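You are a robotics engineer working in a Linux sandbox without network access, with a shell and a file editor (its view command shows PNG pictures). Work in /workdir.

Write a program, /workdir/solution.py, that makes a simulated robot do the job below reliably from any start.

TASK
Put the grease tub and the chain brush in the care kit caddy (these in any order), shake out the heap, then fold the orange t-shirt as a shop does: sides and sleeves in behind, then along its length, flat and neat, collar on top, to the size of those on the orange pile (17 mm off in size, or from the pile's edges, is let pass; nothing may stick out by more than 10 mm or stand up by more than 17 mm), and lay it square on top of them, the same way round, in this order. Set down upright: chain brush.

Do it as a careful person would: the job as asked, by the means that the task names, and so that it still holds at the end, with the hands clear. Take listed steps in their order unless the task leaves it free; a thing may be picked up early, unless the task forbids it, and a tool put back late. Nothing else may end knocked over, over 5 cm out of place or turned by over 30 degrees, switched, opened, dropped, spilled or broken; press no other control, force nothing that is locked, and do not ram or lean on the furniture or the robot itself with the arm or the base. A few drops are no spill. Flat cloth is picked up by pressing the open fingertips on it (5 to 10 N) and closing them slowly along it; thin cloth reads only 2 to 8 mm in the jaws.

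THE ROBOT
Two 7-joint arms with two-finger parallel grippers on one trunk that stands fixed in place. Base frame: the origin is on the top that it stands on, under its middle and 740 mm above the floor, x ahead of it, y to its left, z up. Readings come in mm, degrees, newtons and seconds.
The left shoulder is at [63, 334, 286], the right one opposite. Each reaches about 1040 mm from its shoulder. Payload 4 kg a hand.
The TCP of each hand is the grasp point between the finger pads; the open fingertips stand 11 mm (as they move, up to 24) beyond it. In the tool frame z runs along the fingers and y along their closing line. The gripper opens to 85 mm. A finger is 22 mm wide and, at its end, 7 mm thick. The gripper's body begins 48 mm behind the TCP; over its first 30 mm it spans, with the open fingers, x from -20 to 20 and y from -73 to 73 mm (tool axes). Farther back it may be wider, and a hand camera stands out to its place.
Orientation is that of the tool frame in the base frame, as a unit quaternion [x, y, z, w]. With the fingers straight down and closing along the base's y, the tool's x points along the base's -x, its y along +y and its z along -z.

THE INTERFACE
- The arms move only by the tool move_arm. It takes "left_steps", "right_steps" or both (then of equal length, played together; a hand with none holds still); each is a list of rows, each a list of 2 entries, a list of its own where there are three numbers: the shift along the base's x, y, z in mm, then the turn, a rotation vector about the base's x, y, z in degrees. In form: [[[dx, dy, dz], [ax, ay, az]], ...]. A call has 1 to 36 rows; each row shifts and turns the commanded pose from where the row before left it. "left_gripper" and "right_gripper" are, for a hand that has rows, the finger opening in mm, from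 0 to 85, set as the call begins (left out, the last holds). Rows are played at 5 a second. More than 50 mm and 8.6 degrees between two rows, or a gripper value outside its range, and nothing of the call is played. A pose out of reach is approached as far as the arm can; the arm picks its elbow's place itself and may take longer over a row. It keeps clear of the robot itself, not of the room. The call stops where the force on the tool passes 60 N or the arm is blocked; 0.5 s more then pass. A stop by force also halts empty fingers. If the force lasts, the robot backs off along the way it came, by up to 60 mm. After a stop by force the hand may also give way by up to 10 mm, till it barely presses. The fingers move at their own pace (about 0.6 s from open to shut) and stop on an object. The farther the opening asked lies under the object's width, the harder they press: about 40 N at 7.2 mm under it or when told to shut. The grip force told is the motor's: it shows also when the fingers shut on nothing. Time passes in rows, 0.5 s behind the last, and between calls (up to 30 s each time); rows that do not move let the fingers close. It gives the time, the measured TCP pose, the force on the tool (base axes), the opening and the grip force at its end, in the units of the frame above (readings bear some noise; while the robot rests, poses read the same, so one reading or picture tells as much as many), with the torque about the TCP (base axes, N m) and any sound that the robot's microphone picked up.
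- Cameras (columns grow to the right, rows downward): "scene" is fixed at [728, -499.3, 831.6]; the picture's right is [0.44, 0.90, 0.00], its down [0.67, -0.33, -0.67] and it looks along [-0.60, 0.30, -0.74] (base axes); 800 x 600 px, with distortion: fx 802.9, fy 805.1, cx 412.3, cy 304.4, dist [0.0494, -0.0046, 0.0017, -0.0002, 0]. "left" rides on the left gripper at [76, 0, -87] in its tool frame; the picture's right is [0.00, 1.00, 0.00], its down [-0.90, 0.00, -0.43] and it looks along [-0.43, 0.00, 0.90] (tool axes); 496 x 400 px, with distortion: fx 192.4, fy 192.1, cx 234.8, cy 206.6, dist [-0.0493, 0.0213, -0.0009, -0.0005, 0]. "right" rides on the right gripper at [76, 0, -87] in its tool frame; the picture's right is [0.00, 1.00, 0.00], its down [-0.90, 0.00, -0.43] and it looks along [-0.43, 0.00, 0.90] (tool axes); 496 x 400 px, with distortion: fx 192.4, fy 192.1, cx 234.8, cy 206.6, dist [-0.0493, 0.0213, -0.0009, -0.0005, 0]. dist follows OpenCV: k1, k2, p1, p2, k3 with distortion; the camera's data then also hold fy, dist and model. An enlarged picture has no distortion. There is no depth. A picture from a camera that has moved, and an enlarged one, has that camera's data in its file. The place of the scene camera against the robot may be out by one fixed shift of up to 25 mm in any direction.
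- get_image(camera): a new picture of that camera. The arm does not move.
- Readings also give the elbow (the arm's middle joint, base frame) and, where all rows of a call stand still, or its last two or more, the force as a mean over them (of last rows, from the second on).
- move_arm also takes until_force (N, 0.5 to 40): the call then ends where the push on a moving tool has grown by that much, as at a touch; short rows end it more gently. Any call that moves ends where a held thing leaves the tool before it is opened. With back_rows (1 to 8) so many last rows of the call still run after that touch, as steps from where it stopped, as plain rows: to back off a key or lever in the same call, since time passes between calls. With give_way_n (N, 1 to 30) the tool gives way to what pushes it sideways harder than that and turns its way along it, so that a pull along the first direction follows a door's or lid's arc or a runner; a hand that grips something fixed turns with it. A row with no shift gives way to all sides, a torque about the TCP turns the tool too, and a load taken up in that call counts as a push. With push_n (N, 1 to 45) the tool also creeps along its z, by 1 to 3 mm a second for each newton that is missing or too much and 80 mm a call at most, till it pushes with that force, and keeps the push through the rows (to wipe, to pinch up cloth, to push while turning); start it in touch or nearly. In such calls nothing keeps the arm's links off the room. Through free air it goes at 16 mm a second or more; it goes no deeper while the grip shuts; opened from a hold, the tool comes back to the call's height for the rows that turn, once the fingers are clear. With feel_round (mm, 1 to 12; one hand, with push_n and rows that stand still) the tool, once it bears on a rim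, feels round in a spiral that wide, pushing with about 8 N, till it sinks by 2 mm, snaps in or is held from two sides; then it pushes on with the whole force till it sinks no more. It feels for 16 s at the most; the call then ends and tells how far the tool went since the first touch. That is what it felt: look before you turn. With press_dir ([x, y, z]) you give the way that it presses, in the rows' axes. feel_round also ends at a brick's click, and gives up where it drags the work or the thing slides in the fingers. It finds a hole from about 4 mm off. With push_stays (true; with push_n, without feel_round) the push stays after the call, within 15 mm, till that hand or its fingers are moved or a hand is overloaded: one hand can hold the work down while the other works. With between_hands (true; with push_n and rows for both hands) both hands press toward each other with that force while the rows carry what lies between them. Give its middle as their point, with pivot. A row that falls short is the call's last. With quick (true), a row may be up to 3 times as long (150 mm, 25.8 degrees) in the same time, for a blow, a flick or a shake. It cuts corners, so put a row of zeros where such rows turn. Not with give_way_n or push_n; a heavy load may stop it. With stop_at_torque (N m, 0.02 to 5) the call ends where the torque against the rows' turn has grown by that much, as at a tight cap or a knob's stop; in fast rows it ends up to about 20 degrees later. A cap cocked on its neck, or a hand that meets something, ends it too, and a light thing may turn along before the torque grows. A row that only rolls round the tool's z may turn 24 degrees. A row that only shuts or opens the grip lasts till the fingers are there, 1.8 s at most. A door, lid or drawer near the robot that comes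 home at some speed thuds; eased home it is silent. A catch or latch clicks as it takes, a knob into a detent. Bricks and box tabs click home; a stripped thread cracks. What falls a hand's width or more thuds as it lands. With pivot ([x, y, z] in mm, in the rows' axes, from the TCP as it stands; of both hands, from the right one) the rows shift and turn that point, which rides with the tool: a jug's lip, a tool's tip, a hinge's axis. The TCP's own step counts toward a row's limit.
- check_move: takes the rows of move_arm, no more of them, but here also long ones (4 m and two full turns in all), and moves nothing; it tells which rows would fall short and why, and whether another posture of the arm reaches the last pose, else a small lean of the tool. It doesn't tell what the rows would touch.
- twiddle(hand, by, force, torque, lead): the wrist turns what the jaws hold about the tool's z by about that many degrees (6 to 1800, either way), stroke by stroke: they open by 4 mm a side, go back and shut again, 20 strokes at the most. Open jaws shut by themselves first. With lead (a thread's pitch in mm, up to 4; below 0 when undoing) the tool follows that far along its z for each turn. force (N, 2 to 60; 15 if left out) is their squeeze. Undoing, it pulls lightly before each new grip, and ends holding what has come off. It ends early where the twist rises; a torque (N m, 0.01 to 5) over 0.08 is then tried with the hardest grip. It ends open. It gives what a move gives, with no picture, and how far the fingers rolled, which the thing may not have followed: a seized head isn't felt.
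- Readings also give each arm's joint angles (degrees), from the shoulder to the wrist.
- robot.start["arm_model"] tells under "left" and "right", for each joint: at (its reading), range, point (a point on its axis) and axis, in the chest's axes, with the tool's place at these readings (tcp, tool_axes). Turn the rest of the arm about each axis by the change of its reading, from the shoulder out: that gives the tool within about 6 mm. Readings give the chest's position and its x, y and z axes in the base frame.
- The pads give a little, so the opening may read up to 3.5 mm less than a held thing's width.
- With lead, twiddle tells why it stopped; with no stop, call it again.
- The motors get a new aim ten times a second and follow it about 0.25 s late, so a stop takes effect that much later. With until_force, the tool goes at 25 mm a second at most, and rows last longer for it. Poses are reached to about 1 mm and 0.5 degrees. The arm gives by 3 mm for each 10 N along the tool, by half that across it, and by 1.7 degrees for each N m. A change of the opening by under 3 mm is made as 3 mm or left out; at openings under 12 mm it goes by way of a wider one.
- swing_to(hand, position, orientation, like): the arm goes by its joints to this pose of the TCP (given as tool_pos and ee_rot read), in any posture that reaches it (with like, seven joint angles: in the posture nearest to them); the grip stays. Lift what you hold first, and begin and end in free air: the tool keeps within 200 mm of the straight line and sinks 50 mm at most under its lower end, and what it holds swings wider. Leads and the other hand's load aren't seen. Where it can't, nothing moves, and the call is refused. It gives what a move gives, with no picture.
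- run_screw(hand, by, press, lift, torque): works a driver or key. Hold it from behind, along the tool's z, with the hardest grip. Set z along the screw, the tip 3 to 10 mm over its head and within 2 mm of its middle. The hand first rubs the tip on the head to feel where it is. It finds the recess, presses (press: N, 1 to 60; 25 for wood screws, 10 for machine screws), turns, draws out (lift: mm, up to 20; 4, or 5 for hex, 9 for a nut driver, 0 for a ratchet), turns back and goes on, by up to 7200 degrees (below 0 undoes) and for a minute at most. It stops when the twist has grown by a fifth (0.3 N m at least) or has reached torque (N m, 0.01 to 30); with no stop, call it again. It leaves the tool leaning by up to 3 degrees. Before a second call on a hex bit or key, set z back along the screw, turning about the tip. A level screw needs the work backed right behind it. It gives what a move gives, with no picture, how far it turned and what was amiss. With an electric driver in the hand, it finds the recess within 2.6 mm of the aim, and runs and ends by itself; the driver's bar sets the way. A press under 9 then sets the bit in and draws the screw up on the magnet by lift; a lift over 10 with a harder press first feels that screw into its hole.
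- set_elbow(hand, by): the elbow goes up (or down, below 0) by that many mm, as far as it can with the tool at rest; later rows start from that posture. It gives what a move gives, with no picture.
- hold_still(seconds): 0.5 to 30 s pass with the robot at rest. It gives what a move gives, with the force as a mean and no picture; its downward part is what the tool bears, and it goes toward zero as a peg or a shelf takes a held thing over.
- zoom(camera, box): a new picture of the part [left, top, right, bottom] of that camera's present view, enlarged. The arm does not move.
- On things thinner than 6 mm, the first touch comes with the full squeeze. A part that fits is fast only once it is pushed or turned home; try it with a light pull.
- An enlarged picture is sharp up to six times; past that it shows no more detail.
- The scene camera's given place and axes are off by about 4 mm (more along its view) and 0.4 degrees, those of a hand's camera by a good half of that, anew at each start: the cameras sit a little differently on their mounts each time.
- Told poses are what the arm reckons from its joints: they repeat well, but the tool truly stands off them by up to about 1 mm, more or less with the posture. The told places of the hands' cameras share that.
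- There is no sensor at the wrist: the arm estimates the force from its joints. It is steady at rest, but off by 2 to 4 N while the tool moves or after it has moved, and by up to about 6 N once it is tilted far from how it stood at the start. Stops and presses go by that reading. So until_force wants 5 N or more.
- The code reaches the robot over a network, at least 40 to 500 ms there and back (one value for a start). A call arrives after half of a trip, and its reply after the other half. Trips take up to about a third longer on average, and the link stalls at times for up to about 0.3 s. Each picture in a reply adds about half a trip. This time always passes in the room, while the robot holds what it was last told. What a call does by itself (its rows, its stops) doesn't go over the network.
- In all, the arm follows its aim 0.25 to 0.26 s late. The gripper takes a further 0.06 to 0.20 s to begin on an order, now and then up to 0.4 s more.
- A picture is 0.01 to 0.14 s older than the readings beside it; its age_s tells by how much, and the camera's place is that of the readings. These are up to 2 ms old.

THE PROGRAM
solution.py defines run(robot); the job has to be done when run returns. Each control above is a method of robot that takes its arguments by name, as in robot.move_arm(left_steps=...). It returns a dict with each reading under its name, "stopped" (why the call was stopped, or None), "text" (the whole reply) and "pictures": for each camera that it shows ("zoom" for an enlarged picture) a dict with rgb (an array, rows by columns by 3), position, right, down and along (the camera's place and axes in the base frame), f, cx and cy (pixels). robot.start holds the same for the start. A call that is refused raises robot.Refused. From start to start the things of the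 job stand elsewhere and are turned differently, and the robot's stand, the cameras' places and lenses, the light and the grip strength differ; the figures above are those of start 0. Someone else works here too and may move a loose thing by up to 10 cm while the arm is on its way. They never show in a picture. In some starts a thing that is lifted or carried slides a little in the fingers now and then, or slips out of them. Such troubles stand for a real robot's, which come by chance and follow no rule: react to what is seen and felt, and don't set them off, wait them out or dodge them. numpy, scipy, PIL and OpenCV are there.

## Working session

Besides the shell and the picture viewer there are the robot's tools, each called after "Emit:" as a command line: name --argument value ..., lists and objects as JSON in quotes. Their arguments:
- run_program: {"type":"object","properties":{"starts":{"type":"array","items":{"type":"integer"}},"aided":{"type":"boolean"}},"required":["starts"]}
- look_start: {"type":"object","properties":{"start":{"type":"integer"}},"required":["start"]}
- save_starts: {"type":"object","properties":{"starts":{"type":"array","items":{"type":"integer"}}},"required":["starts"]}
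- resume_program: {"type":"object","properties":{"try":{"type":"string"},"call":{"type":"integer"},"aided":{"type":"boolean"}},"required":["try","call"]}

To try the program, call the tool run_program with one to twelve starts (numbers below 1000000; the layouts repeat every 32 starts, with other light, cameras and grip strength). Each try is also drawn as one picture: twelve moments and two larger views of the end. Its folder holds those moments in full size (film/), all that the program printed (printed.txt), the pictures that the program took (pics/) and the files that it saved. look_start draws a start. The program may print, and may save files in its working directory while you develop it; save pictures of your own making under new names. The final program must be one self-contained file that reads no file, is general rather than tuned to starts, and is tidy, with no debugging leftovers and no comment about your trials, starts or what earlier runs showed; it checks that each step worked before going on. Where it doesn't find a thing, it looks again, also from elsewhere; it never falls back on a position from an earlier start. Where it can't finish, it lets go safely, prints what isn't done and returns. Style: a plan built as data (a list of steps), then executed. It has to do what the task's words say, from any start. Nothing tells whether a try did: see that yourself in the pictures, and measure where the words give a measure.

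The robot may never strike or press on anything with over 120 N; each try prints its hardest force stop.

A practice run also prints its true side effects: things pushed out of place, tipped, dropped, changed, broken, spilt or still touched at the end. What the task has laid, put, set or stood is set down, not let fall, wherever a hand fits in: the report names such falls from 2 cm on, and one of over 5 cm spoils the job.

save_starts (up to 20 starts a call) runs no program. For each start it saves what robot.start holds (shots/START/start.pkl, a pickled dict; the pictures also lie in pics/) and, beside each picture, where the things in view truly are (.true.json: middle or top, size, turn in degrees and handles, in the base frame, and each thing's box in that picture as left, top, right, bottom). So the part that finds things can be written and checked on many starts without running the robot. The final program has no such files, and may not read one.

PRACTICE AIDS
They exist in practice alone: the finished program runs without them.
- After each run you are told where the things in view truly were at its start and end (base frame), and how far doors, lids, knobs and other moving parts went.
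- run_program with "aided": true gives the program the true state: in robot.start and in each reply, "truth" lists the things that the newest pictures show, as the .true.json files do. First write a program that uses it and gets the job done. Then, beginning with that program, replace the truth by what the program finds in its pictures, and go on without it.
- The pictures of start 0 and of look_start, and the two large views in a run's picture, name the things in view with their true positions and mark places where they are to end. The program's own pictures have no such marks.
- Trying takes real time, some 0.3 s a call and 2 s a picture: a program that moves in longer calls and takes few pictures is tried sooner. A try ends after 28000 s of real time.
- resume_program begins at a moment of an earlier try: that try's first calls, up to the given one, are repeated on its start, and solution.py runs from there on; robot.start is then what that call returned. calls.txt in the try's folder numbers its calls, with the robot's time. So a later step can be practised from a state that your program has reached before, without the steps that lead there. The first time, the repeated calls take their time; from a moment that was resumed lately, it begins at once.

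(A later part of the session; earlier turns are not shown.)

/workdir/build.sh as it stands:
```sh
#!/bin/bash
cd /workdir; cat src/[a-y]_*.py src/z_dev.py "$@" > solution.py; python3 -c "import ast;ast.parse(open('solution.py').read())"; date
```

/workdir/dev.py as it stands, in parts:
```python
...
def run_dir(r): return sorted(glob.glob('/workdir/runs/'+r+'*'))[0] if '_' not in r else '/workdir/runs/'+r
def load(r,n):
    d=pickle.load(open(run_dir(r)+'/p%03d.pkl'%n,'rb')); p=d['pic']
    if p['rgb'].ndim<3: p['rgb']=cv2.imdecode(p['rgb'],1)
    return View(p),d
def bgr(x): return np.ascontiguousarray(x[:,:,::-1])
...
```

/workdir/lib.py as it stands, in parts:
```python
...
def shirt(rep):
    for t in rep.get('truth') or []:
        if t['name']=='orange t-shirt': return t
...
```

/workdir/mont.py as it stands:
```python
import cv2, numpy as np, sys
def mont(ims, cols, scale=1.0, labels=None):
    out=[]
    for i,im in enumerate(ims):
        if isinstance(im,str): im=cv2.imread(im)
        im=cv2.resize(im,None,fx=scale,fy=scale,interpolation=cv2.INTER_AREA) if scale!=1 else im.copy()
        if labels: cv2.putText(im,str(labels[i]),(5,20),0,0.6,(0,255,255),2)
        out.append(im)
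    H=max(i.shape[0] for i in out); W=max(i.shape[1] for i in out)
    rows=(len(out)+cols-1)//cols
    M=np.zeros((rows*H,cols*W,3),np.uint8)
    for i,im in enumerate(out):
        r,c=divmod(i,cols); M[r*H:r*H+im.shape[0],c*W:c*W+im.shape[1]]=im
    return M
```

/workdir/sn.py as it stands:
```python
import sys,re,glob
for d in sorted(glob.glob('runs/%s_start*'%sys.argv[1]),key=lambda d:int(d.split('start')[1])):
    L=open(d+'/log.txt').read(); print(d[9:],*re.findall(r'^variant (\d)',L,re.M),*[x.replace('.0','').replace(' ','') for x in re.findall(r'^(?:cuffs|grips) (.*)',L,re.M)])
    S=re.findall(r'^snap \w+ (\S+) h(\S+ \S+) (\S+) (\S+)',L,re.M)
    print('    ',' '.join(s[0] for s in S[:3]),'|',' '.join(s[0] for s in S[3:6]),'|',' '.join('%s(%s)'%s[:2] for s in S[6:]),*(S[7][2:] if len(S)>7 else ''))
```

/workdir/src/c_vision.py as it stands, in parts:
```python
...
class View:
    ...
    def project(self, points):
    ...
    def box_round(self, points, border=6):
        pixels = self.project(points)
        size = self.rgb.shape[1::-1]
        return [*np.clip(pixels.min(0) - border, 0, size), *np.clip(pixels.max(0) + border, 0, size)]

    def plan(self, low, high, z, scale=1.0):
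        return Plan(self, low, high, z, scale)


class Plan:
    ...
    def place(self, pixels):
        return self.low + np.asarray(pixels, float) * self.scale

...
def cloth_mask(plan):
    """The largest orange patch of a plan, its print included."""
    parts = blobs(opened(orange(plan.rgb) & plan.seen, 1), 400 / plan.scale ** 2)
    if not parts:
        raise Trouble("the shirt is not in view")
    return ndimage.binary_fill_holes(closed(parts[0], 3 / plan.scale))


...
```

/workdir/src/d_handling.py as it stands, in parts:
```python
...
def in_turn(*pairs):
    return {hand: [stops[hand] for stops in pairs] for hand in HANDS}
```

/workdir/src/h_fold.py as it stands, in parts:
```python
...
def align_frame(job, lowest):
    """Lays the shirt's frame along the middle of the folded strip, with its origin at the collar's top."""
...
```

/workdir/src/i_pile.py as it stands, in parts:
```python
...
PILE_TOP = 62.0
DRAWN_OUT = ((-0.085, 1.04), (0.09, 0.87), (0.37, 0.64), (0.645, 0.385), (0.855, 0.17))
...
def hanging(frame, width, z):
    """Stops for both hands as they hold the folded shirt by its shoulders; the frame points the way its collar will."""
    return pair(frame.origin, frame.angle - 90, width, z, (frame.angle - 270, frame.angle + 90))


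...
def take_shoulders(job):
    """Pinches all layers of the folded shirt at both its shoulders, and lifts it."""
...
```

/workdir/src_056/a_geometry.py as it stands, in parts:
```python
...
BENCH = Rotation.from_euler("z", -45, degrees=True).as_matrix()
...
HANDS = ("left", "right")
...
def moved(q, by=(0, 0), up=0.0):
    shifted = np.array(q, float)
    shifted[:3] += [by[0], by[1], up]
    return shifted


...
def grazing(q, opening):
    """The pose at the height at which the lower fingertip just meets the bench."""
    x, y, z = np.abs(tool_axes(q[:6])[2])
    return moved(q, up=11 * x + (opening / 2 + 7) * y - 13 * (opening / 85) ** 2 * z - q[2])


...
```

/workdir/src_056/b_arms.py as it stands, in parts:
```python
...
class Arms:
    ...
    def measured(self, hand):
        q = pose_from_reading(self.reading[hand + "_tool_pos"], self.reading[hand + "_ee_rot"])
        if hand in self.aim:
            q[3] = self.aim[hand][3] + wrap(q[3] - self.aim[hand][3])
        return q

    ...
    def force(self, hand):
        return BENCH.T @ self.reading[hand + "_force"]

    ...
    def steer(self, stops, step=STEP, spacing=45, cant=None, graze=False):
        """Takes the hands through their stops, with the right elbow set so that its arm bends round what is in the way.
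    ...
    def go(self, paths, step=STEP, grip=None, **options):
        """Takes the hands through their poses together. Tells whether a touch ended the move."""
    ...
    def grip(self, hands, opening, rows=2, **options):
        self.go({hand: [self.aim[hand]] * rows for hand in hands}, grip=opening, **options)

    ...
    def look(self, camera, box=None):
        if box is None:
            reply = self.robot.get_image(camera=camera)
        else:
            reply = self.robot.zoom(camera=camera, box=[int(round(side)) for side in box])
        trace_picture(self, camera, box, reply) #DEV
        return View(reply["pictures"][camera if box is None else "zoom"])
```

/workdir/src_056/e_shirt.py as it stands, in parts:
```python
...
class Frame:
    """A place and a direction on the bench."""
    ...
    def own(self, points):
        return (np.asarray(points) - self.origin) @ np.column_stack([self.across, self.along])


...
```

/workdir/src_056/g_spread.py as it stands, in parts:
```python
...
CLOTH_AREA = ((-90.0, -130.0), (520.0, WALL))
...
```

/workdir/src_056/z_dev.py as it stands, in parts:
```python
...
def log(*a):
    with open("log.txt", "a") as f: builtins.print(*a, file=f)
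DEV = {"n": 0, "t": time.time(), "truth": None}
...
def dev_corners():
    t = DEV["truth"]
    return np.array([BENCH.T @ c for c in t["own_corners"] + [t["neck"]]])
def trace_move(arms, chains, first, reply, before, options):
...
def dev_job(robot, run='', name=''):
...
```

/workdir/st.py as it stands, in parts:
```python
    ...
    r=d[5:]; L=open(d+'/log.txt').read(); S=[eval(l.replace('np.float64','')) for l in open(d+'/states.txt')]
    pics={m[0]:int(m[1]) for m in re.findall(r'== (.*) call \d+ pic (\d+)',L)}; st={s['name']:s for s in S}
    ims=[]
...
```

View /workdir/v/a.png

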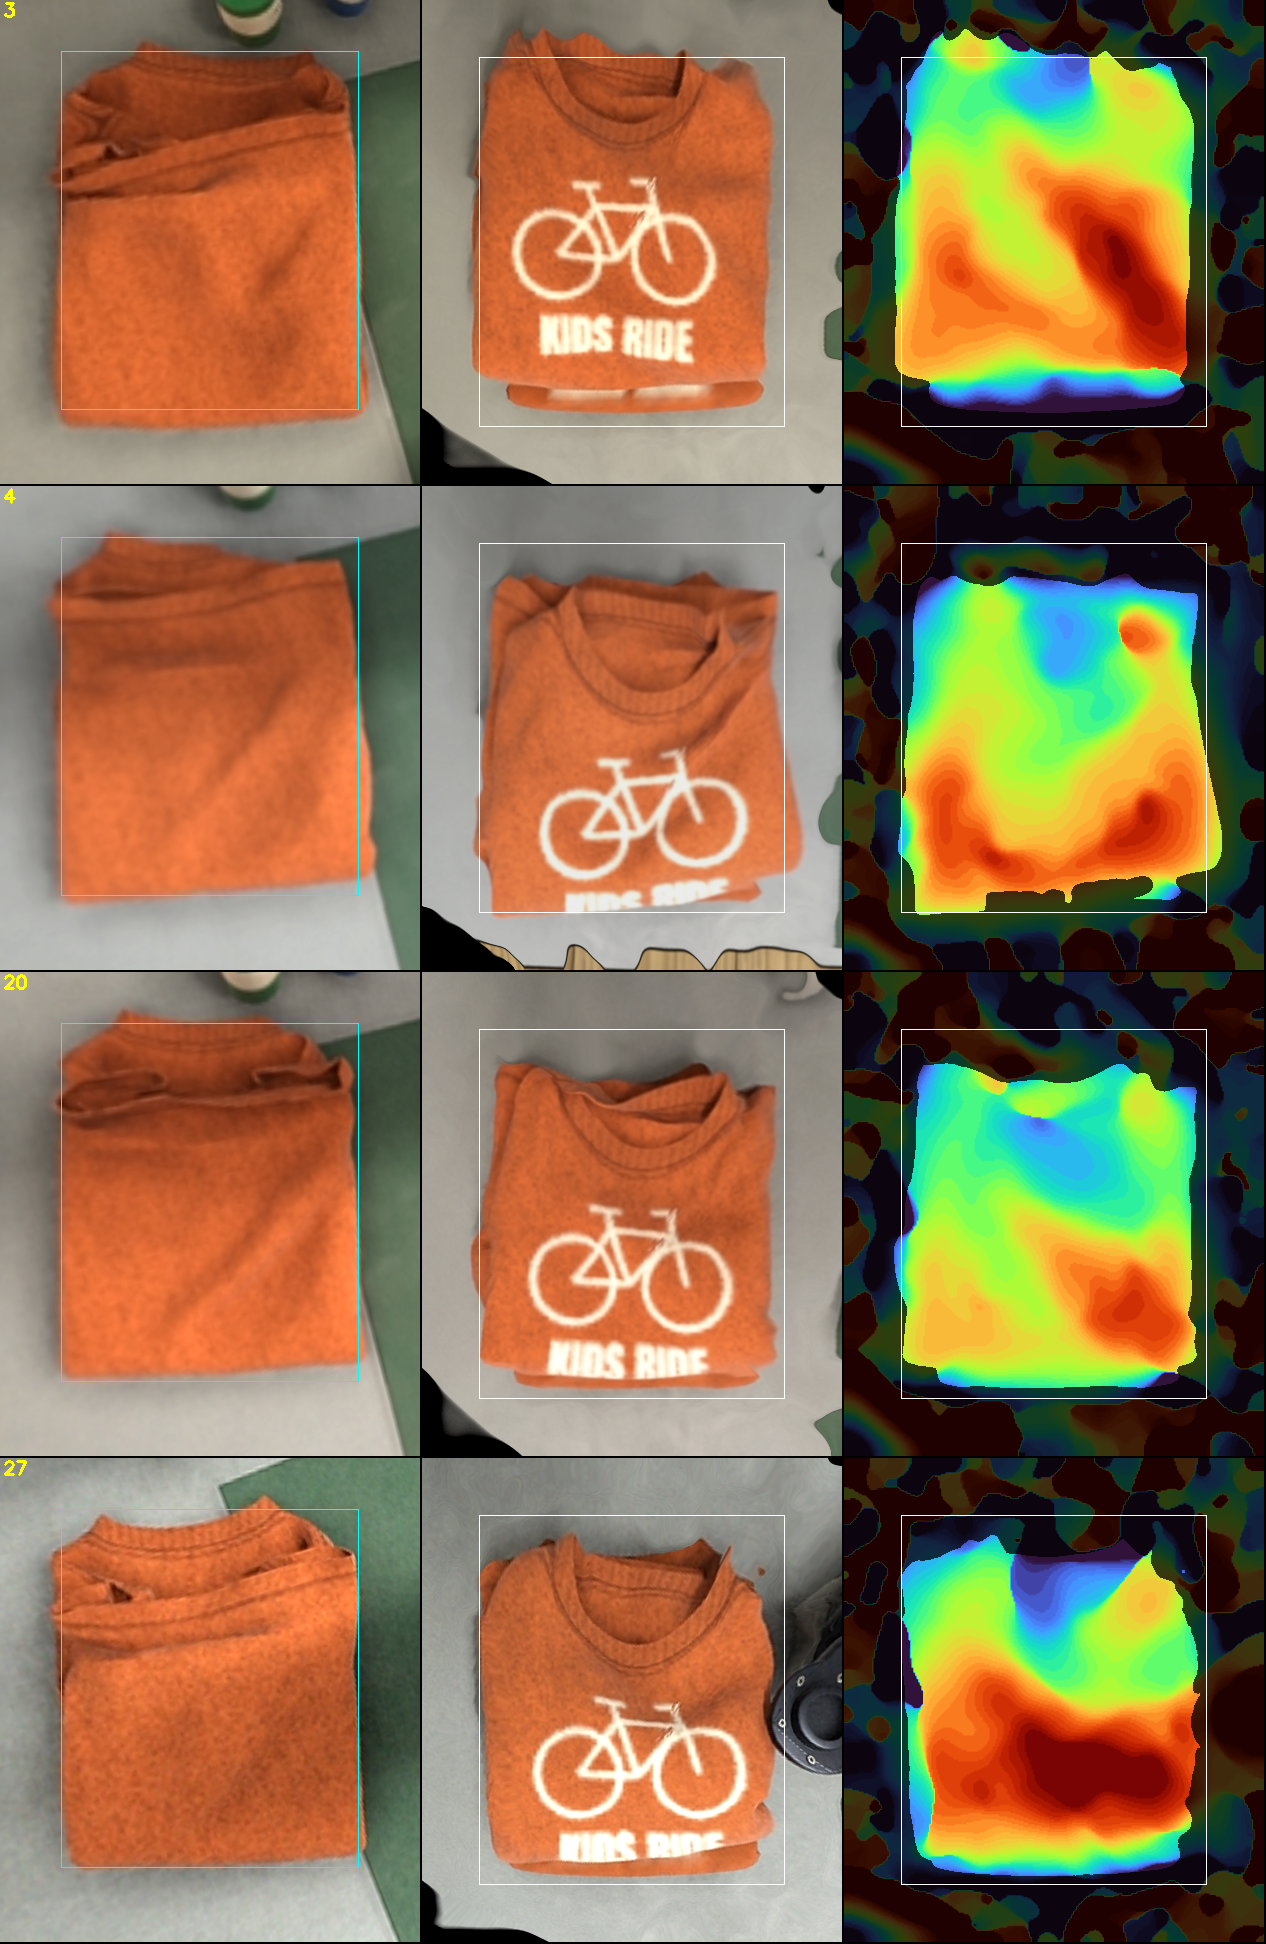

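```bash
cd /workdir && for f in old_i_pile_A.py old_i_pile_H.py old_h_fold.py; do echo "== $f"; grep -A1 "^def " $f | grep -v "^--" | cut -c1-190; done; ls runs | cut -d_ -f1 | uniq -c | tr '\n' ';' | tr -s ' '; python3 sn.py 056 | cut -c1-330
```

```text
== old_i_pile_A.py
def pass_post(arms, direction, yaw):
    """Swings the left arm between its own foot and the post, to the given side of them."""
def go_round(arms, first, last, yaw):
    arms.travel({"left": [*(FOOT["left"] + 235 * toward(first)), 385, first + yaw]})
def find_pile(job):
    arms = job.arms
def round_the_post(hand, poses):
    """The most that an elbow may swivel on the way to the pile: the right arm has to bend round the post."""
def package_outline(points, angle):
    """The frame (at the middle) and the size of the rectangle that a folded shirt fills."""
def abreast(frame, width, z):
    """Stops for both hands at the sides of a folded shirt."""
def take_package(job):
    """Pinches the folded shirt at both sides, just under its shoulders."""
def lay_on_pile(job):
    arms = job.arms
def turn_package(job):
    """Pinches the fold at both corners and turns the package over, so that its chest lies on top."""
def stereo(arms, centre, z, yaw, hand="left"):
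    views = []
def look_at_pile(job):
    stereo(job.arms, job.pile.place(0, -115), 80, -120)
== old_i_pile_H.py
def pass_post(arms, direction, yaw):
    """Swings the left arm between its own foot and the post, to the given side of them."""
def go_round(arms, first, last, yaw):
    arms.travel({"left": [*(FOOT["left"] + 235 * toward(first)), 385, first + yaw]})
def find_pile(job):
    arms = job.arms
def round_the_post(hand, poses):
    """The most that an elbow may swivel on the way to the pile: the right arm has to bend round the post."""
def hanging(centre, facing, width, z):
    """Stops for both hands as they hold the package by its fold, its chest facing a direction."""
def carry_to_pile(job, width):
    arms, pile = job.arms, job.pile
def lower_onto_pile(job, width):
    arms, pile = job.arms, job.pile
def turn_package(job):
    """Pinches the fold at both corners and turns the package over, so that its chest lies on top."""
def lay_on_pile(job):
    pass
def release(job):
    arms, pile = job.arms, job.pile
def withdraw(job, width):
    arms, pile = job.arms, job.pile
def stereo(arms, centre, z, yaw, hand="left"):
    views = []
def look_at_pile(job):
    stereo(job.arms, job.pile.place(0, -115), 80, -120)
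== old_h_fold.py
def cloth_points(job):
    """The places that the shirt covers, in its own frame."""
def turn_over(arms, targets, heights):
    """Carries the pinched cloth over in an arch, to a stop for each hand."""
def fold_side(job, side):
    """Folds one side with its sleeve in over the back."""
def fold_length(job):
    """Folds the hem up to the shoulders."""
def fold_collar_over(job):
    """Turns the upper half over onto the lower one, so that the chest lies on top."""
def pat(arms, hand, places, level, yaw):
    for u, v in places:
 1 002; 1 004; 2 005; 1 006; 1 007; 1 008; 1 009; 1 010; 1 011; 6 012; 6 013; 1 014; 8 015; 7 016; 7 017; 8 018; 1 019; 1 020; 1 021; 8 022; 1 023; 1 024; 1 025; 1 026; 1 027; 12 028; 12 029; 12 030; 1 031; 1 032; 1 033; 1 034; 1 035; 6 036; 1 037; 1 038; 1 039; 1 040; 1 041; 1 042; 1 043; 1 044; 1 045; 1 046; 1 047; 1 048; 1 049; 1 050; 1 051; 1 052; 12 053; 12 054; 12 055; 12 056; 12 057;start1 0 [[223,-118],[210,-83]]slack[1.1.] -1[[153,-412],[208,-83]][96.93.]0 1[[137,-403],[215,-113]][86.90.]13 [[71,-422],[-70,-425]]widths[172,175,175,173,175,177]
     n-17,-9 n-14,-7 n-14,-7 | n-1,-11 n-3,-10 n-3,-10 | n-4,-5(-14,-417 23,-414) n8,-23(-22,-436 29,-429) n20,-6(-23,-61 57,-51) n20,-6(-25,-49 58,-53) 2.8 2.3
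start7 1 [[212,-116],[192,-88]]slack[7.3.] -1[[148,-409],[191,-83]][93.93.]0 1[[137,-407],[220,-111]][90.98.]10 [[75,-421],[-75,-427]]widths[181,183,182,180,178,172]
     n-18,-12 n-15,-9 n-15,-9 | n-2,-7 n-2,-7 n-2,-7 | n-14,-4(-30,-422 38,-423) n-8,-12(-33,-421 49,-413) n-6,0(-35,-72 49,-77) n-6,0(-33,-49 45,-40) 3.3 5.3
start10 1 [[207,-132],[219,-99]]slack[9.8.] -1[[151,-411],[231,-101]][94.93.]0 1[[139,-413],[208,-131]][89.90.]8 [[73,-432],[-70,-432]]widths[174,176,175,171,172,167]
     n-4,-2 n-4,-2 n-5,-2 | n5,-7 n5,-7 n5,-7 | n9,-6(-11,-426 35,-426) n9,-10(-15,-428 42,-423) n15,0(-17,-63 41,-67) n15,2(-15,-49 42,-51) 7.6 4.8
start11 0 [[214,-110],[227,-108]]slack[4.10.] -1[[150,-409],[232,-107]][94.93.]0 1[[133,-407],[218,-117]][94.101.]10 [[73,-420],[-72,-429]]widths[177,177,177,176,181,181]
     n-13,-5 n-10,-3 n-10,-3 | n1,-3 n0,-4 n0,-4 | n-15,-2(-15,-420 34,-423) n-5,-20(-20,-439 50,-434) n-4,-9(-19,-53 49,-78) n-4,-9(-17,-45 37,-36) 3.1 2.3
start15 3 [[190,-141],[231,-116]]slack[6.8.] -1[[153,-410],[236,-111]][98.93.]0 1[[127,-410],[179,-126]][94.108.]14 [[69,-427],[-70,-432]]widths[171,172,171,165,167,161]
     n-15,-9 n-12,-7 n-12,-7 | n1,-7 n1,-7 n1,-7 | n-16,-7(-17,-429 31,-431) n-12,-19(-22,-437 43,-423) n-9,-6(-18,-58 40,-71) n-10,-6(-16,-50 36,-42) 3.7 4.1
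start17 1 [[217,-122],[219,-120]]slack[7.17.] -1[[153,-412],[224,-117]][96.93.]4 1[[139,-409],[218,-122]][91.91.]7 [[79,-421],[-73,-423]]widths[183,186,175,174,178,177]
     n-12,-15 n-10,-10 n-11,-11 | n0,-12 n0,-12 n0,-12 | n-1,-5(-22,-416 53,-417) n-1,-5(-26,-415 61,-404) n3,8(-21,-65 65,-68) n4,7(-19,-43 55,-47) 3.7 3.3
start19 0 [[199,-95],[193,-79]]slack[4.0.] -1[[149,-414],[185,-81]][93.93.]1 1[[140,-413],[211,-100]][91.91.]8 [[75,-428],[-75,-430]]widths[181,181,182,181,183,181]
     n-12,-5 n-11,-5 n-11,-5 | n-5,-12 n-5,-12 n-5,-12 | n-5,-3(-30,-426 41,-424) n4,-24(-30,-443 45,-436) n9,-15(-27,-65 47,-74) n13,-10(-26,-47 47,-45) 2.4 2.4
start22 2 [[204,-123],[168,-119]]slack[5.58.] -1[[147,-397],[201,-86]][93.93.]0 1[[134,-399],[220,-107]][86.95.]9 [[71,-424],[-71,-425]]widths[174,173,172,171,172,167]
     n-14,-10 n-7,-4 n-7,-4 | n3,-6 n3,-5 n3,-5 | n0,-10(-21,-426 33,-426) n11,-29(-32,-446 42,-436) n18,-10(-26,-79 43,-74) n18,-10(-30,-47 38,-37) 3.5 3.2
start24 2 [[206,-115],[216,-119]]slack[24.26.] -1[[146,-412],[227,-121]][94.93.]7 1[[132,-412],[221,-125]][88.106.]6 [[67,-428],[-73,-429]]widths[171,175,173,173,165,165]
     n-3,-8 n3,-7 n2,-6 | n13,-10 n14,-12 n16,-12 | n-2,-8(-23,-429 31,-427) n6,-25(-39,-445 37,-443) n9,-13(-31,-70 38,-80) n8,-13(-34,-58 28,-51) 3.2 2.6
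start27 3 [[204,-127],[197,-100]]slack[15.29.] -1[[153,-408],[241,-104]][97.93.]0 1[[136,-405],[216,-123]][91.100.]9 [[71,-425],[-71,-428]]widths[174,175,172,168,168,163]
     n-12,-6 n-5,1 n-5,1 | n4,-2 n-1,0 n-1,0 | n-2,-1(-13,-418 30,-418) n-4,-2(-24,-420 35,-413) n1,7(-19,-54 63,-56) n2,9(-19,-47 56,-52) 2.4 3.7
start28 2 [[214,-127],[176,-118]]slack[7.43.] -1[[152,-394],[205,-86]][95.93.]0 1[[135,-389],[216,-100]][88.96.]12 [[75,-422],[-74,-421]]widths[179,179,172,169,169,162]
     n-20,-3 n-11,6 n-11,6 | n-2,4 n-2,4 n-2,4 | n-4,-5(-34,-416 36,-420) n5,-21(-28,-426 46,-432) n11,5(-29,-47 47,-61) n11,5(-27,-47 47,-45) 3.2 2.4
start31 3 [[196,-149],[221,-118]]slack[18.17.]
      |  | 
```

```bash
cd /workdir && for s in 18 20 3; do awk '/^shoulders/{f=1} f&&/gap/{print} /^layers/{exit}' runs/057_start$s/log.txt | tail -12 | sed -E 's/ r *[0-9]+ t[0-9.]+//; s/ sw.*//' | paste - - ; done
```

```text
#142 l  5 [351, 73, 1, -105, 0, 0] e8.3 F [-4, 2, 14] gap 67.2 	#142 r  5 [388, 214, 2, 254, -7, -23] e4.4 F [-2, -1, 9] gap 66.8 
#143 l  1 [346, 75, 0, -105, 0, 0] e4.8 F [-2, 2, 8] gap 55.2 	#143 r  1 [383, 216, 4, 254, -7, -23] e4.5 F [-1, 0, 8] gap 54.3 
#144 l  1 [341, 76, 1, -106, 0, 0] e4.0 F [1, 1, 6] gap 43.2 	#144 r  1 [377, 218, 6, 254, -7, -23] e4.1 F [-2, 0, 8] gap 40.8 
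#145 l  1 [337, 77, 5, -106, 1, 0] e6.6 F [0, 1, 9] gap 30.4 	#145 r  1 [373, 219, 8, 254, -6, -22] e5.2 F [-1, 1, 10] gap 19.6 
#146 l  1 [332, 78, 8, -106, 1, 0] e9.3 F [0, 0, 14] gap 19.6 	#146 r  1 [369, 220, 9, 254, -6, -23] e4.7 F [2, -2, 11] gap 16.8 
#147 l  1 [330, 78, 9, -105, 1, 0] e10.5 F [2, -2, 14] gap 9.2 	#147 r  1 [365, 221, 9, 254, -6, -23] e5.1 F [1, -2, 11] gap 8.8 
#137 l  5 [329, 87, 2, -104, 0, 0] e8.7 F [-2, 2, 16] gap 63.2 	#137 r  5 [361, 227, 2, 257, -6, -23] e3.2 F [0, 0, 7] gap 61.6 
#138 l  1 [325, 89, 4, -104, 0, 0] e8.5 F [-3, 4, 15] gap 51.6 	#138 r  1 [356, 229, 5, 257, -7, -23] e4.1 F [0, 2, 8] gap 48.0 
#139 l  1 [321, 90, 6, -104, 0, 0] e8.8 F [-1, 3, 14] gap 39.3 	#139 r  1 [351, 230, 6, 257, -7, -23] e4.1 F [1, 1, 9] gap 36.0 
#140 l  1 [318, 91, 9, -104, 0, 0] e10.7 F [1, 2, 15] gap 26.4 	#140 r  1 [347, 231, 7, 257, -6, -23] e4.0 F [3, 1, 7] gap 26.4 
#141 l  1 [314, 92, 9, -103, 1, 0] e10.9 F [4, 1, 15] gap 16.4 	#141 r  1 [342, 232, 8, 257, -7, -23] e3.8 F [2, 1, 7] gap 15.2 
#142 l  1 [311, 93, 9, -104, 1, 0] e10.8 F [2, 1, 13] gap 8.1 	#142 r  1 [340, 233, 8, 257, -6, -23] e3.9 F [3, -1, 6] gap 8.8 
#143 l  5 [285, 87, 0, -105, 0, 0] e7.7 F [-2, 2, 16] gap 65.5 	#143 r  5 [320, 230, 2, 255, -6, -23] e4.1 F [-2, -1, 7] gap 64.7 
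#144 l  1 [279, 89, 0, -105, 0, 0] e4.9 F [-1, 3, 11] gap 53.9 	#144 r  1 [315, 232, 4, 255, -7, -23] e4.1 F [-1, -1, 7] gap 52.5 
#145 l  1 [276, 90, 3, -105, 0, 0] e6.6 F [2, 1, 10] gap 38.0 	#145 r  1 [309, 233, 6, 255, -6, -23] e4.2 F [0, -1, 8] gap 38.0 
#146 l  1 [271, 91, 4, -105, 1, 0] e6.3 F [3, -1, 7] gap 28.4 	#146 r  1 [305, 235, 7, 255, -6, -23] e4.2 F [1, 0, 8] gap 26.1 
#147 l  1 [267, 92, 8, -105, 1, 0] e9.9 F [4, 3, 13] gap 11.6 	#147 r  1 [299, 236, 8, 255, -7, -23] e3.7 F [0, -2, 8] gap 13.6 
#148 l  1 [264, 93, 8, -105, 1, 0] e9.6 F [1, 2, 14] gap 6.7 	#148 r  1 [297, 237, 7, 255, -6, -23] e3.2 F [2, -1, 8] gap 4.9 
```

```bash
cd /workdir && cat mkstate.py; cat ex25.py | head -40; grep "^==" runs/057_start20/log.txt | tail -5;  grep -c . runs/057_start20/calls.txt; sed -n '128,133p' runs/057_start20/calls.txt | cut -c1-100; cat dev.py
```

```text
import sys,glob
S=[]
for r in sys.argv[1:]:
    for d in glob.glob('runs/'+r+('' if 'start' in r else '_*')):
        T={int(l.split()[0]):float(l.split()[1]) for l in open(d+'/calls.txt') if l[0].isdigit()}
        for l in open(d+'/states.txt'):
            s=eval(l.replace("np.float64","")); s['run']=d[5:]
            if s['call'] in T and s['caddy']: s.setdefault('time',T[s['call']]); S.append(s)
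open('states_.py','w').write('\nDEV_STATES = '+repr(S)+'\n')


def run(robot):
    job = dev_job(robot, "048", "folded"); arms = job.arms
    take_package(job)
    dev_save(job, "held")
    lay_on_pile(job)
    dev_save(job, "laid")
    pile_check(job)
== fold the shirt along its length call 108 pic 23
== find the pile call 119 pic 23
== lift the folded shirt call 128 pic 26
== lay the shirt on the pile call 143 pic 28
== pat the shirt flat call 174 pic 28
235
128 310.2 s swing_to
129 315.3 s move_arm
130 315.6 s get_image
131 316.1 s zoom
132 318.7 s move_arm
133 324.7 s move_arm
import glob
for _f in sorted(glob.glob('/workdir/src/[a-y]_*.py'))+['/workdir/src/z_dev.py']: exec(compile(open(_f).read(),_f,'exec'))
from mont import mont
def run_dir(r): return sorted(glob.glob('/workdir/runs/'+r+'*'))[0] if '_' not in r else '/workdir/runs/'+r
def load(r,n):
    d=pickle.load(open(run_dir(r)+'/p%03d.pkl'%n,'rb')); p=d['pic']
    if p['rgb'].ndim<3: p['rgb']=cv2.imdecode(p['rgb'],1)
    return View(p),d
def bgr(x): return np.ascontiguousarray(x[:,:,::-1])
def pim(plan): return np.ascontiguousarray(plan.rgb[::-1,:,::-1])
```

```bash
cd /workdir && python3 mkstate.py 057_start20 057_start4 057_start27 && cat > ex27.py <<'E'


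def snap2(job, name, F, zoom=None):
    arms = job.arms
    if zoom is not None:
        arms.look("scene", arms.look("scene").box_round([[zoom[0] + a, zoom[1] + b, z] for a in (-130, 130) for b in (-130, 130) for z in (0, 60)]))
    else:
        arms.look("scene")
    C = dev_corners(); o = F.own(C[:, :2]).round().astype(int); z = C[:, 2].round().astype(int)
    log("snap", name, "neck", o[4], z[4], "hem", o[0], z[0], o[1], z[1], "cuffs", o[2], o[3], arms.gap("left"), arms.gap("right"), "hands", [F.own(arms.measured(h)[:2]).round().tolist() + [round(arms.measured(h)[2]), round(arms.force(h)[2])] for h in HANDS])
def pinch_layers(arms, shirt, places, inner, outer):
    job = DEV["job"]; c = shirt.place(0, -100)
    opening, width = outer - inner, places[1] - places[0]
    line = Frame(shirt.place(places.mean(), (inner + outer) / 2), shirt.angle + 180)
    arms.grip(HANDS, opening)
    arms.steer(in_turn(hanging(line, width, 40)), cant=0)
    snap2(job, "over", shirt, c)
    arms.go({hand: grazing(arms.aim[hand], opening) for hand in HANDS}, step=10)
    snap2(job, "down", shirt, c)
    for gap in (*np.linspace(opening, 15, 5)[1:], 0):
        by = (opening - 15) / 8 - 0.5 if gap else 3
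        arms.go({hand: grazing(moved(arms.aim[hand], by * line.along), max(gap, 10)) for hand in HANDS}, grip=gap)
        snap2(job, "gap%d" % gap, shirt, c)
def lay_on_pile(job):
    arms, pile, (width, reach, length) = job.arms, job.pile, job.held
    fold = -106 - length / 2
    def over_pile(*way):
        return in_turn(*[hanging(Frame(pile.place(0, y), pile.angle), width, PILE_TOP + z) for y, z in way])
    clear = reach + 45
    snap2(job, "lifted", job.shirt)
    way = [Frame((10, 160), 125), Frame((-120, 90), 110), Frame((pile.origin[0] - 10, 40), (pile.angle + 100) / 2)]
    arms.steer(in_turn(*[hanging(frame, width, PILE_TOP + clear + z) for frame, z in zip(way, (-10, 0, 0))]), step=35)
    arms.steer(over_pile((-130, clear), (fold - 8, clear - 6)), step=30)
    c = pile.place(0, -100)
    snap2(job, "hanging", pile, c)
    arms.steer(over_pile(*[(fold + y * reach, z * reach) for y, z in DRAWN_OUT], (fold + reach, 10)), step=20)
    snap2(job, "laid", pile, c)
    arms.grip(HANDS, 36)
    snap2(job, "opened", pile, c)
    arms.steer(over_pile((fold + reach + 8, 14), (5, 14)), step=12, spacing=25, graze=True)
    snap2(job, "stroked", pile, c)
    arms.steer({hand: [moved(arms.aim[hand][:4], up=55)] for hand in HANDS}, step=25)
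    snap2(job, "up", pile, c)
    for level in (14, 9):
        arms.grip(HANDS, 20)
        arms.steer(over_pile((-95, 65)), step=25)
        arms.steer(over_pile((-95, level), (-65, level)), step=12, spacing=25, graze=True)
        snap2(job, "drag%d" % level, pile, c)
        arms.steer({hand: [moved(arms.aim[hand][:4], up=55)] for hand in HANDS}, step=25)
    snap2(job, "end", pile, c)
def run(robot):
    job = DEV["job"] = dev_job(robot, "057_start20", "lift")
    take_shoulders(job)
    lay_on_pile(job)
E
./build.sh states_.py ex27.py
```

```text
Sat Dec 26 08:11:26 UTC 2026
```

Emit:
resume_program --try "runs/057_start20" --call 128 --aided true

```text
start 20: the program ran to its end; ended at 429 s after 81 calls; force stops 0; side effects: none; picture: runs/058_start20/film.png
truly, at the start (base frame, mm): grease tub middle [259.0, -289.0, 19.0], turned -45.0 degrees; care kit caddy top [304.0, -471.0, 4.0], turned -45.0 degrees; chain brush middle [218.0, -342.0, 18.0], turned -44.0 degrees; orange t-shirt middle [358.0, 22.0, 22.0], its own corners (two of the hem, then the upper outer ends) [[302.0, 24.0, 3.0], [364.0, 26.0, 2.0], [360.0, -48.0, 1.0], [369.0, 145.0, 2.0]], the middle of its top edge [414.0, 34.0, 2.0], 22% lying open; care kit caddy middle [334.0, -441.0, 11.0], turned -45.0 degrees; wash bottle middle [364.0, -206.0, 49.0], turned -45.0 degrees; yellow polishing cloth middle [517.0, -226.0, 16.0], its own corners [[541.0, -240.0, 1.0], [475.0, -301.0, 1.0], [583.0, -285.0, 48.0], [618.0, -148.0, 1.0]], 27% lying open; oil bottle middle [320.0, -250.0, 44.0], turned -45.0 degrees; bottle cap middle [177.0, -392.0, 10.0], turned -45.0 degrees; bottle cap middle [144.0, -426.0, 10.0], turned -45.0 degrees
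truly, at the end (base frame, mm): grease tub middle [353.0, -463.0, 23.0], turned -46.0 degrees; care kit caddy top [304.0, -471.0, 4.0], turned -45.0 degrees; chain brush middle [271.0, -466.0, 22.0], turned -46.0 degrees; orange t-shirt middle [-201.0, 205.0, 78.0], its own corners (two of the hem, then the upper outer ends) [[-168.0, 301.0, 77.0], [-126.0, 271.0, 71.0], [-230.0, 236.0, 71.0], [-168.0, 182.0, 87.0]], the middle of its top edge [-141.0, 283.0, 69.0], 24% lying open; folded orange t-shirt middle [-197.0, 212.0, 52.0], turned -35.0 degrees; folded orange t-shirt middle [-193.0, 224.0, 31.0], turned -34.0 degrees; folded orange t-shirt middle [-201.0, 222.0, 10.0], turned -37.0 degrees
```

```bash
cd /workdir; grep "^snap\|^shoulders" runs/058_start20/log.txt; cat > zs.py <<'E'
"zs.py RUN cols [first last]: montage of the zoomed scene pictures"
from dev import *
import sys
r=sys.argv[1]; cols=int(sys.argv[2]); ims=[]
L=open(run_dir(r)+'/log.txt').read().split('\n'); 
for i,l in enumerate(L):
    if l.startswith('snap') and ' zoom' in L[i-1]:
        n=int(L[i-1].split()[2]); im=bgr(load(r,n)[0].rgb); w=1600//cols; im=cv2.resize(im,(w,int(w*0.72)),interpolation=cv2.INTER_AREA); cv2.putText(im,l.split()[1],(3,18),0,0.7,(0,255,255),2); ims.append(im)
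if len(sys.argv)>3: ims=[ims[int(k)] for k in sys.argv[3:]]
ims+=[ims[0]*0]*(-len(ims)%cols)
cv2.imwrite('v/a.png',np.vstack([np.hstack(ims[i:i+cols]) for i in range(0,len(ims),cols)]))
E
python3 zs.py 058 4 0 1 2 3 4 6 8 9 10 11 13 14
```

```text
shoulders [-92.  92.] top 0.0 edge -13.0 L 224.0 inner -72.0
snap over neck [ 4 -5] 2 hem [-30 -43] 34 [ 29 -41] 28 cuffs [ -32 -109] [  46 -115] 61.2 61.2 hands [[-71.0, -42.0, 39, 0], [72.0, -41.0, 39, -1]]
snap down neck [ 4 -5] 4 hem [-34 -45] 31 [ 32 -41] 27 cuffs [ -33 -108] [  46 -115] 63.2 61.6 hands [[-71.0, -40.0, 2, 15], [72.0, -42.0, 2, 7]]
snap gap49 neck [ 4 -6] 8 hem [-32 -38] 35 [ 34 -37] 25 cuffs [-34 -97] [  44 -110] 52.0 48.0 hands [[-71.0, -45.0, 2, 11], [73.0, -47.0, 5, 7]]
snap gap37 neck [  7 -16] 13 hem [-31 -40] 37 [ 34 -37] 27 cuffs [-34 -95] [  43 -110] 40.8 36.0 hands [[-71.0, -49.0, 2, 6], [73.0, -52.0, 6, 7]]
snap gap26 neck [  7 -27] 18 hem [-33 -48] 39 [ 34 -45] 34 cuffs [-34 -96] [  43 -110] 29.6 26.0 hands [[-72.0, -51.0, 6, 7], [73.0, -57.0, 7, 5]]
snap gap15 neck [  6 -35] 19 hem [-33 -56] 40 [ 36 -57] 39 cuffs [ -34 -101] [  43 -110] 15.2 15.2 hands [[-72.0, -54.0, 9, 11], [73.0, -62.0, 8, 6]]
snap gap0 neck [  6 -40] 20 hem [-33 -58] 41 [ 38 -54] 39 cuffs [ -33 -101] [  43 -111] 7.5 8.5 hands [[-71.0, -56.0, 10, 11], [73.0, -64.0, 8, 7]]
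snap lifted neck [   5 -198] 246 hem [ -38 -216] 274 [  33 -206] 266 cuffs [ -33 -214] [  45 -218] 6.4 8.1 hands [[-71.0, -218.0, 241, -2], [72.0, -217.0, 240, -2]]
snap hanging neck [  -6 -240] 269 hem [  36 -219] 290 [ -33 -214] 285 cuffs [  30 -222] [ -45 -222] 6.4 8.1 hands [[70.0, -219.0, 258, -2], [-71.0, -218.0, 259, -1]]
snap laid neck [ -4 -73] 93 hem [ 39 -53] 107 [-34 -57] 105 cuffs [  39 -107] [ -45 -116] 6.8 8.8 hands [[72.0, -55.0, 74, 5], [-71.0, -54.0, 75, 5]]
snap opened neck [ -4 -78] 93 hem [ 33 -31] 94 [-31 -28] 89 cuffs [  40 -111] [ -42 -122] 35.6 36.4 hands [[72.0, -55.0, 75, 0], [-70.0, -54.0, 76, 0]]
snap stroked neck [ -9 -27] 80 hem [ 29 -20] 78 [-25 -21] 72 cuffs [  40 -109] [ -44 -121] 35.6 36.4 hands [[71.0, 6.0, 73, 0], [-72.0, 6.0, 78, 0]]
snap up neck [ -9 -27] 80 hem [ 29 -20] 78 [-25 -21] 72 cuffs [  41 -110] [ -43 -121] 35.6 36.4 hands [[72.0, 5.0, 129, -3], [-73.0, 4.0, 134, -1]]
snap drag14 neck [ -8 -22] 73 hem [ 29 -19] 77 [-25 -20] 72 cuffs [  40 -109] [ -42 -118] 19.6 19.6 hands [[72.0, -64.0, 75, 0], [-72.0, -66.0, 80, 0]]
snap drag9 neck [-6 -2] 71 hem [27 -2] 77 [-25  -3] 71 cuffs [ 41 -90] [-39 -99] 19.6 19.6 hands [[72.0, -66.0, 72, 2], [-71.0, -65.0, 75, 0]]
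snap end neck [-6 -2] 69 hem [26 -2] 77 [-25  -3] 71 cuffs [ 42 -90] [ -39 -101] 19.6 19.6 hands [[71.0, -64.0, 125, -2], [-71.0, -64.0, 131, 0]]
```

View /workdir/v/a.png

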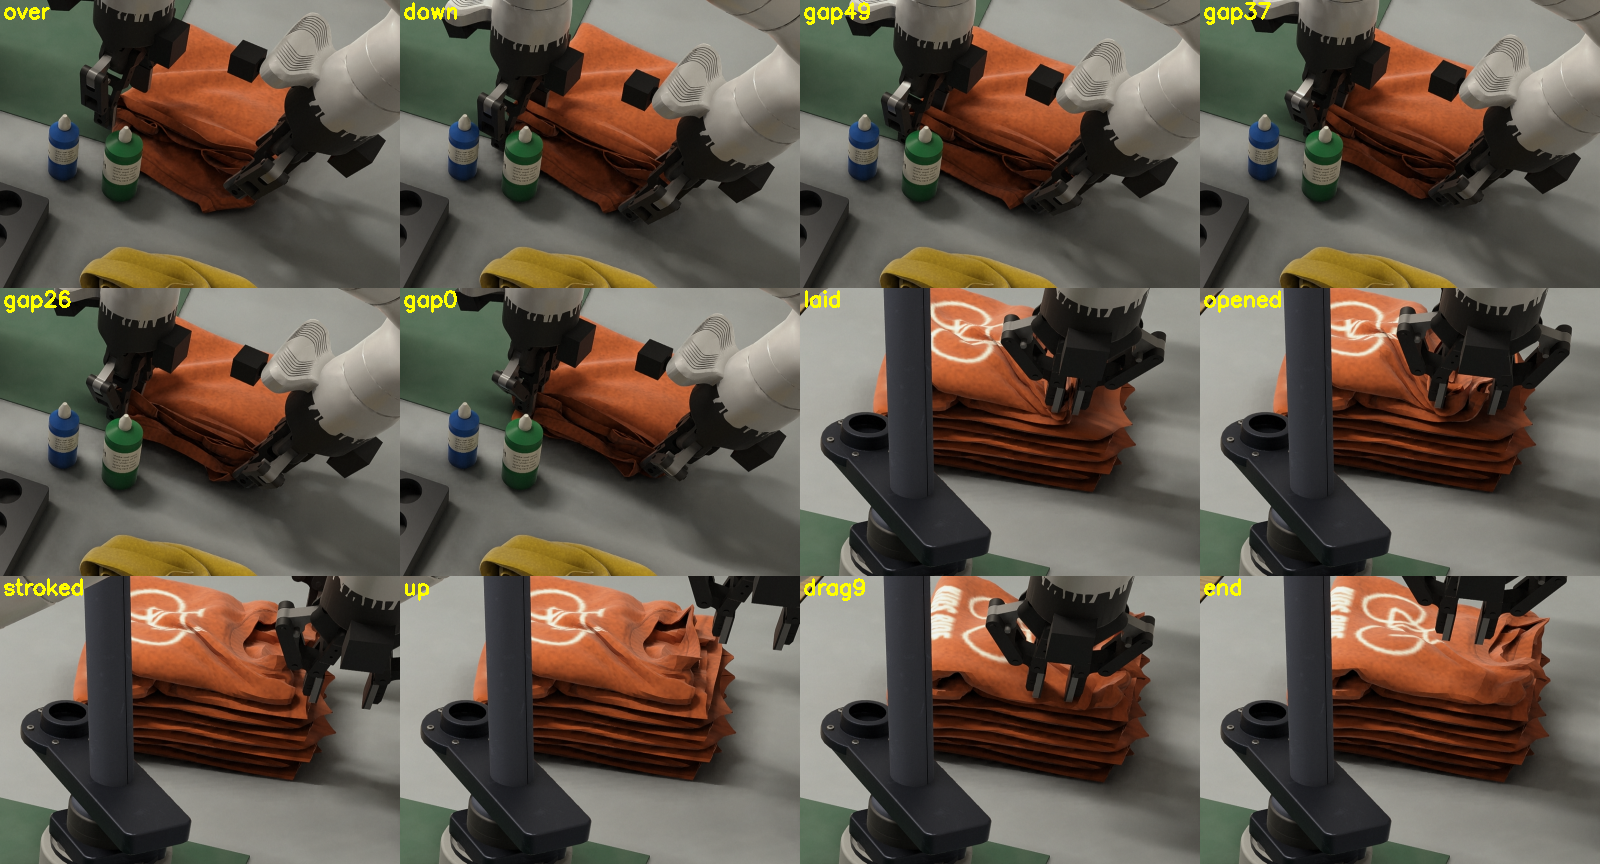

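```bash
cd /workdir && cat > pk.py <<'E'
"pk.py RUN scale: face-down packages in their aligned frames"
from dev import *
import sys,re
run_,sc=sys.argv[1],float(sys.argv[2])
class J: pass
ims=[]
for d in sorted(glob.glob('runs/%s_start*'%run_),key=lambda d:int(d.split('start')[1])):
    L=open(d+'/log.txt').read(); S=[eval(l.replace('np.float64','')) for l in open(d+'/states.txt')]
    pics={m[0]:int(m[1]) for m in re.findall(r'== (.*) call \d+ pic (\d+)',L)}; st={s['name']:s for s in S}; name='lift the folded shirt'
    if name not in pics: continue
    v,dd=load(d[5:],pics[name]+2); j=J(); j.shirt=Frame(*st[name]['shirt']); plan=v.plan(np.add(CLOTH_AREA[0],[-60,0]),CLOTH_AREA[1],12); j.sight=plan,cloth_mask(plan); align_frame(j,-200); F=j.shirt
    X,Y=np.meshgrid(np.arange(115,-115,-sc),np.arange(15,-260,-sc)); px=v.project(np.dstack([F.place(X,Y),np.interp(-Y,[20,45,200,230],[8,26,26,14])])).astype(np.float32)
    im=bgr(cv2.remap(cv2.GaussianBlur(v.rgb,(0,0),0.3*sc),px[...,0],px[...,1],cv2.INTER_LINEAR)); im=np.clip(im*200./np.median(im[...,2]),0,255).astype(np.uint8)
    p=lambda x,y:(int((115-x)/sc),int((15-y)/sc))
    for y in (0,-50,-75,-100,-225,-240):
        for x in (-72,72): cv2.line(im,p(x-6,y),p(x+6,y),(255,255,0),1)
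    t=[t for t in dd['truth'] or [] if t['name']=='orange t-shirt']
    if t:
        C=F.own(np.array([BENCH.T@c for c in t[0]['own_corners']+[t[0]['neck']]])[:,:2])
        for c in C: cv2.circle(im,p(*c),3,(0,255,0),-1)
    cv2.putText(im,d.split('start')[1],(3,16),0,0.6,(0,255,255),2); ims.append(im)
n=6; ims+=[ims[0]*0]*(-len(ims)%n)
cv2.imwrite('v/a.png',np.vstack([np.hstack(ims[i:i+n]) for i in range(0,len(ims),n)]))
E
python3 pk.py 057 0.9; for s in 3 4 27 18; do awk '/== fold the shirt along/{f=1} /== find the pile/{exit} f&&(/gap/||/grips/){print}' runs/057_start$s/log.txt | sed -E 's/ r *[0-9]+ t[0-9.]+//; s/ sw.*//' | awk 'NR==1{print;next}{a[NR]=$0} END{for(i=4;i<=NR-2;i+=2) if(i==4||i>=12) print a[i],"|",a[i+1]}'; done
```

```text
grips [[78.0, -427.0], [-76.0, -436.0]] widths [186, 191, 191, 188, 187, 182]
#114 l  5 [-53, 335, 1, 74, -18, 0] e1.1 F [2, 0, 5] gap 46.1  | #114 r  5 [-103, 188, 1, 254, 0, 4] e0.4 F [1, 0, 2] gap 44.1 
#118 l  1 [-36, 330, 5, 74, -18, 0] e5.2 F [-2, 4, 14] gap 2.3  | #118 r  1 [-84, 184, 3, 254, 0, 4] e2.5 F [-1, -1, 4] gap 4.9 
#119 l  2 [-34, 330, 11, 74, -18, 0] e0.6 F [1, 0, -1] gap 2.3  | #119 r  2 [-83, 183, 10, 254, 0, 4] e0.6 F [1, 0, -1] gap 3.2 
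#120 l 22 [292, 239, 26, 74, -9, -9] e0.9 F [-2, 0, 0] gap 2.3  | #120 r 22 [258, 87, 26, 254, 0, 0] e0.5 F [-1, 0, 1] gap 3.2 
#121 l  2 [291, 239, 26, 74, -9, -9] e0.5 F [-2, 0, 1] gap 24.4  | #121 r  2 [258, 88, 26, 254, 0, 0] e0.4 F [-1, 0, 1] gap 24.4 
#122 l  3 [320, 231, 33, 74, -9, -9] e0.4 F [0, 2, 2] gap 24.4  | #122 r  3 [288, 80, 29, 254, 0, 0] e0.9 F [0, 0, 1] gap 24.4 
grips [[77.0, -431.0], [-74.0, -435.0]] widths [182, 185, 183, 179, 173, 167]
#129 l  5 [-21, 320, 2, 76, -17, -4] e1.3 F [1, -3, 5] gap 46.4  | #129 r  5 [-62, 175, 1, 256, 0, 0] e1.3 F [0, 0, 3] gap 44.5 
#133 l  1 [-5, 315, 6, 76, -18, -4] e5.0 F [-4, -1, 14] gap 2.5  | #133 r  1 [-45, 171, 3, 256, 0, 0] e3.3 F [0, 2, 5] gap 4.8 
#134 l  2 [-2, 314, 11, 76, -17, -5] e0.9 F [-1, -2, -2] gap 2.5  | #134 r  2 [-43, 170, 10, 256, 0, 0] e0.7 F [1, 1, -1] gap 3.6 
#135 l 22 [329, 231, 26, 76, -7, -11] e0.8 F [1, 0, -1] gap 2.5  | #135 r 22 [297, 84, 27, 256, 0, 0] e1.5 F [-2, 0, 0] gap 3.6 
#136 l  2 [329, 231, 26, 76, -7, -11] e0.4 F [0, 0, -1] gap 24.3  | #136 r  2 [297, 84, 27, 256, 0, 0] e1.4 F [-2, 0, 0] gap 24.3 
#137 l  3 [358, 224, 31, 76, -7, -11] e0.4 F [1, 1, 1] gap 24.3  | #137 r  3 [326, 76, 29, 256, 0, 0] e1.0 F [-1, 2, 1] gap 24.3 
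grips [[74.0, -415.0], [-75.0, -418.0]] widths [180, 182, 180, 171, 180, 181]
#110 l  5 [78, 322, 4, 68, -12, -3] e4.3 F [0, -1, 8] gap 44.9  | #110 r  5 [18, 185, 2, 248, 2, 4] e1.6 F [2, 1, 4] gap 44.5 
#114 l  1 [94, 315, 5, 68, -13, -3] e4.3 F [-5, -1, 13] gap 2.7  | #114 r  1 [36, 179, 4, 249, 2, 4] e4.1 F [0, 1, 5] gap 6.5 
#115 l  2 [94, 315, 12, 68, -13, -3] e0.6 F [-3, -1, 0] gap 2.7  | #115 r  2 [37, 177, 11, 249, 2, 4] e1.0 F [0, 2, -1] gap 3.1 
#116 l 22 [398, 195, 26, 68, -6, -11] e0.7 F [-3, -2, 1] gap 2.7  | #116 r 22 [348, 55, 26, 249, 0, 0] e1.0 F [0, 2, 0] gap 3.1 
#117 l  2 [399, 196, 27, 68, -6, -11] e0.9 F [-3, -1, 0] gap 24.1  | #117 r  2 [348, 55, 26, 249, 0, 0] e1.0 F [0, 2, 0] gap 24.5 
#118 l  3 [425, 185, 32, 68, -6, -11] e1.7 F [-3, -1, 0] gap 24.1  | #118 r  3 [376, 44, 28, 249, 0, 0] e1.1 F [1, 1, 0] gap 24.5 
grips [[76.0, -428.0], [-75.0, -427.0]] widths [183, 184, 181, 180, 176, 175]
#112 l  5 [18, 327, 4, 73, -11, -7] e3.9 F [1, -1, 8] gap 45.6  | #112 r  5 [-26, 183, 1, 253, 0, 0] e1.8 F [0, 0, 5] gap 44.5 
#116 l  1 [35, 321, 5, 73, -11, -6] e3.8 F [-3, 0, 14] gap 3.6  | #116 r  1 [-9, 178, 4, 253, 0, 1] e4.7 F [-3, 1, 8] gap 6.8 
#117 l  2 [36, 321, 11, 73, -11, -6] e0.5 F [-2, 0, -2] gap 3.2  | #117 r  2 [-7, 177, 10, 253, 0, 0] e0.9 F [-3, 1, 0] gap 5.6 
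#118 l 22 [365, 222, 26, 73, -9, -9] e1.9 F [-1, 0, 0] gap 3.2  | #118 r 22 [318, 77, 26, 253, 0, 0] e0.5 F [-1, 1, 0] gap 5.6 
#119 l  2 [364, 222, 26, 73, -9, -9] e1.4 F [-2, 0, 0] gap 24.4  | #119 r  2 [318, 77, 26, 253, 0, 0] e0.5 F [-1, 0, 0] gap 23.7 
#120 l  3 [392, 214, 32, 73, -9, -9] e0.5 F [0, -1, 0] gap 24.4  | #120 r  3 [347, 69, 28, 253, 0, 0] e0.7 F [-1, 0, 1] gap 23.7 
```

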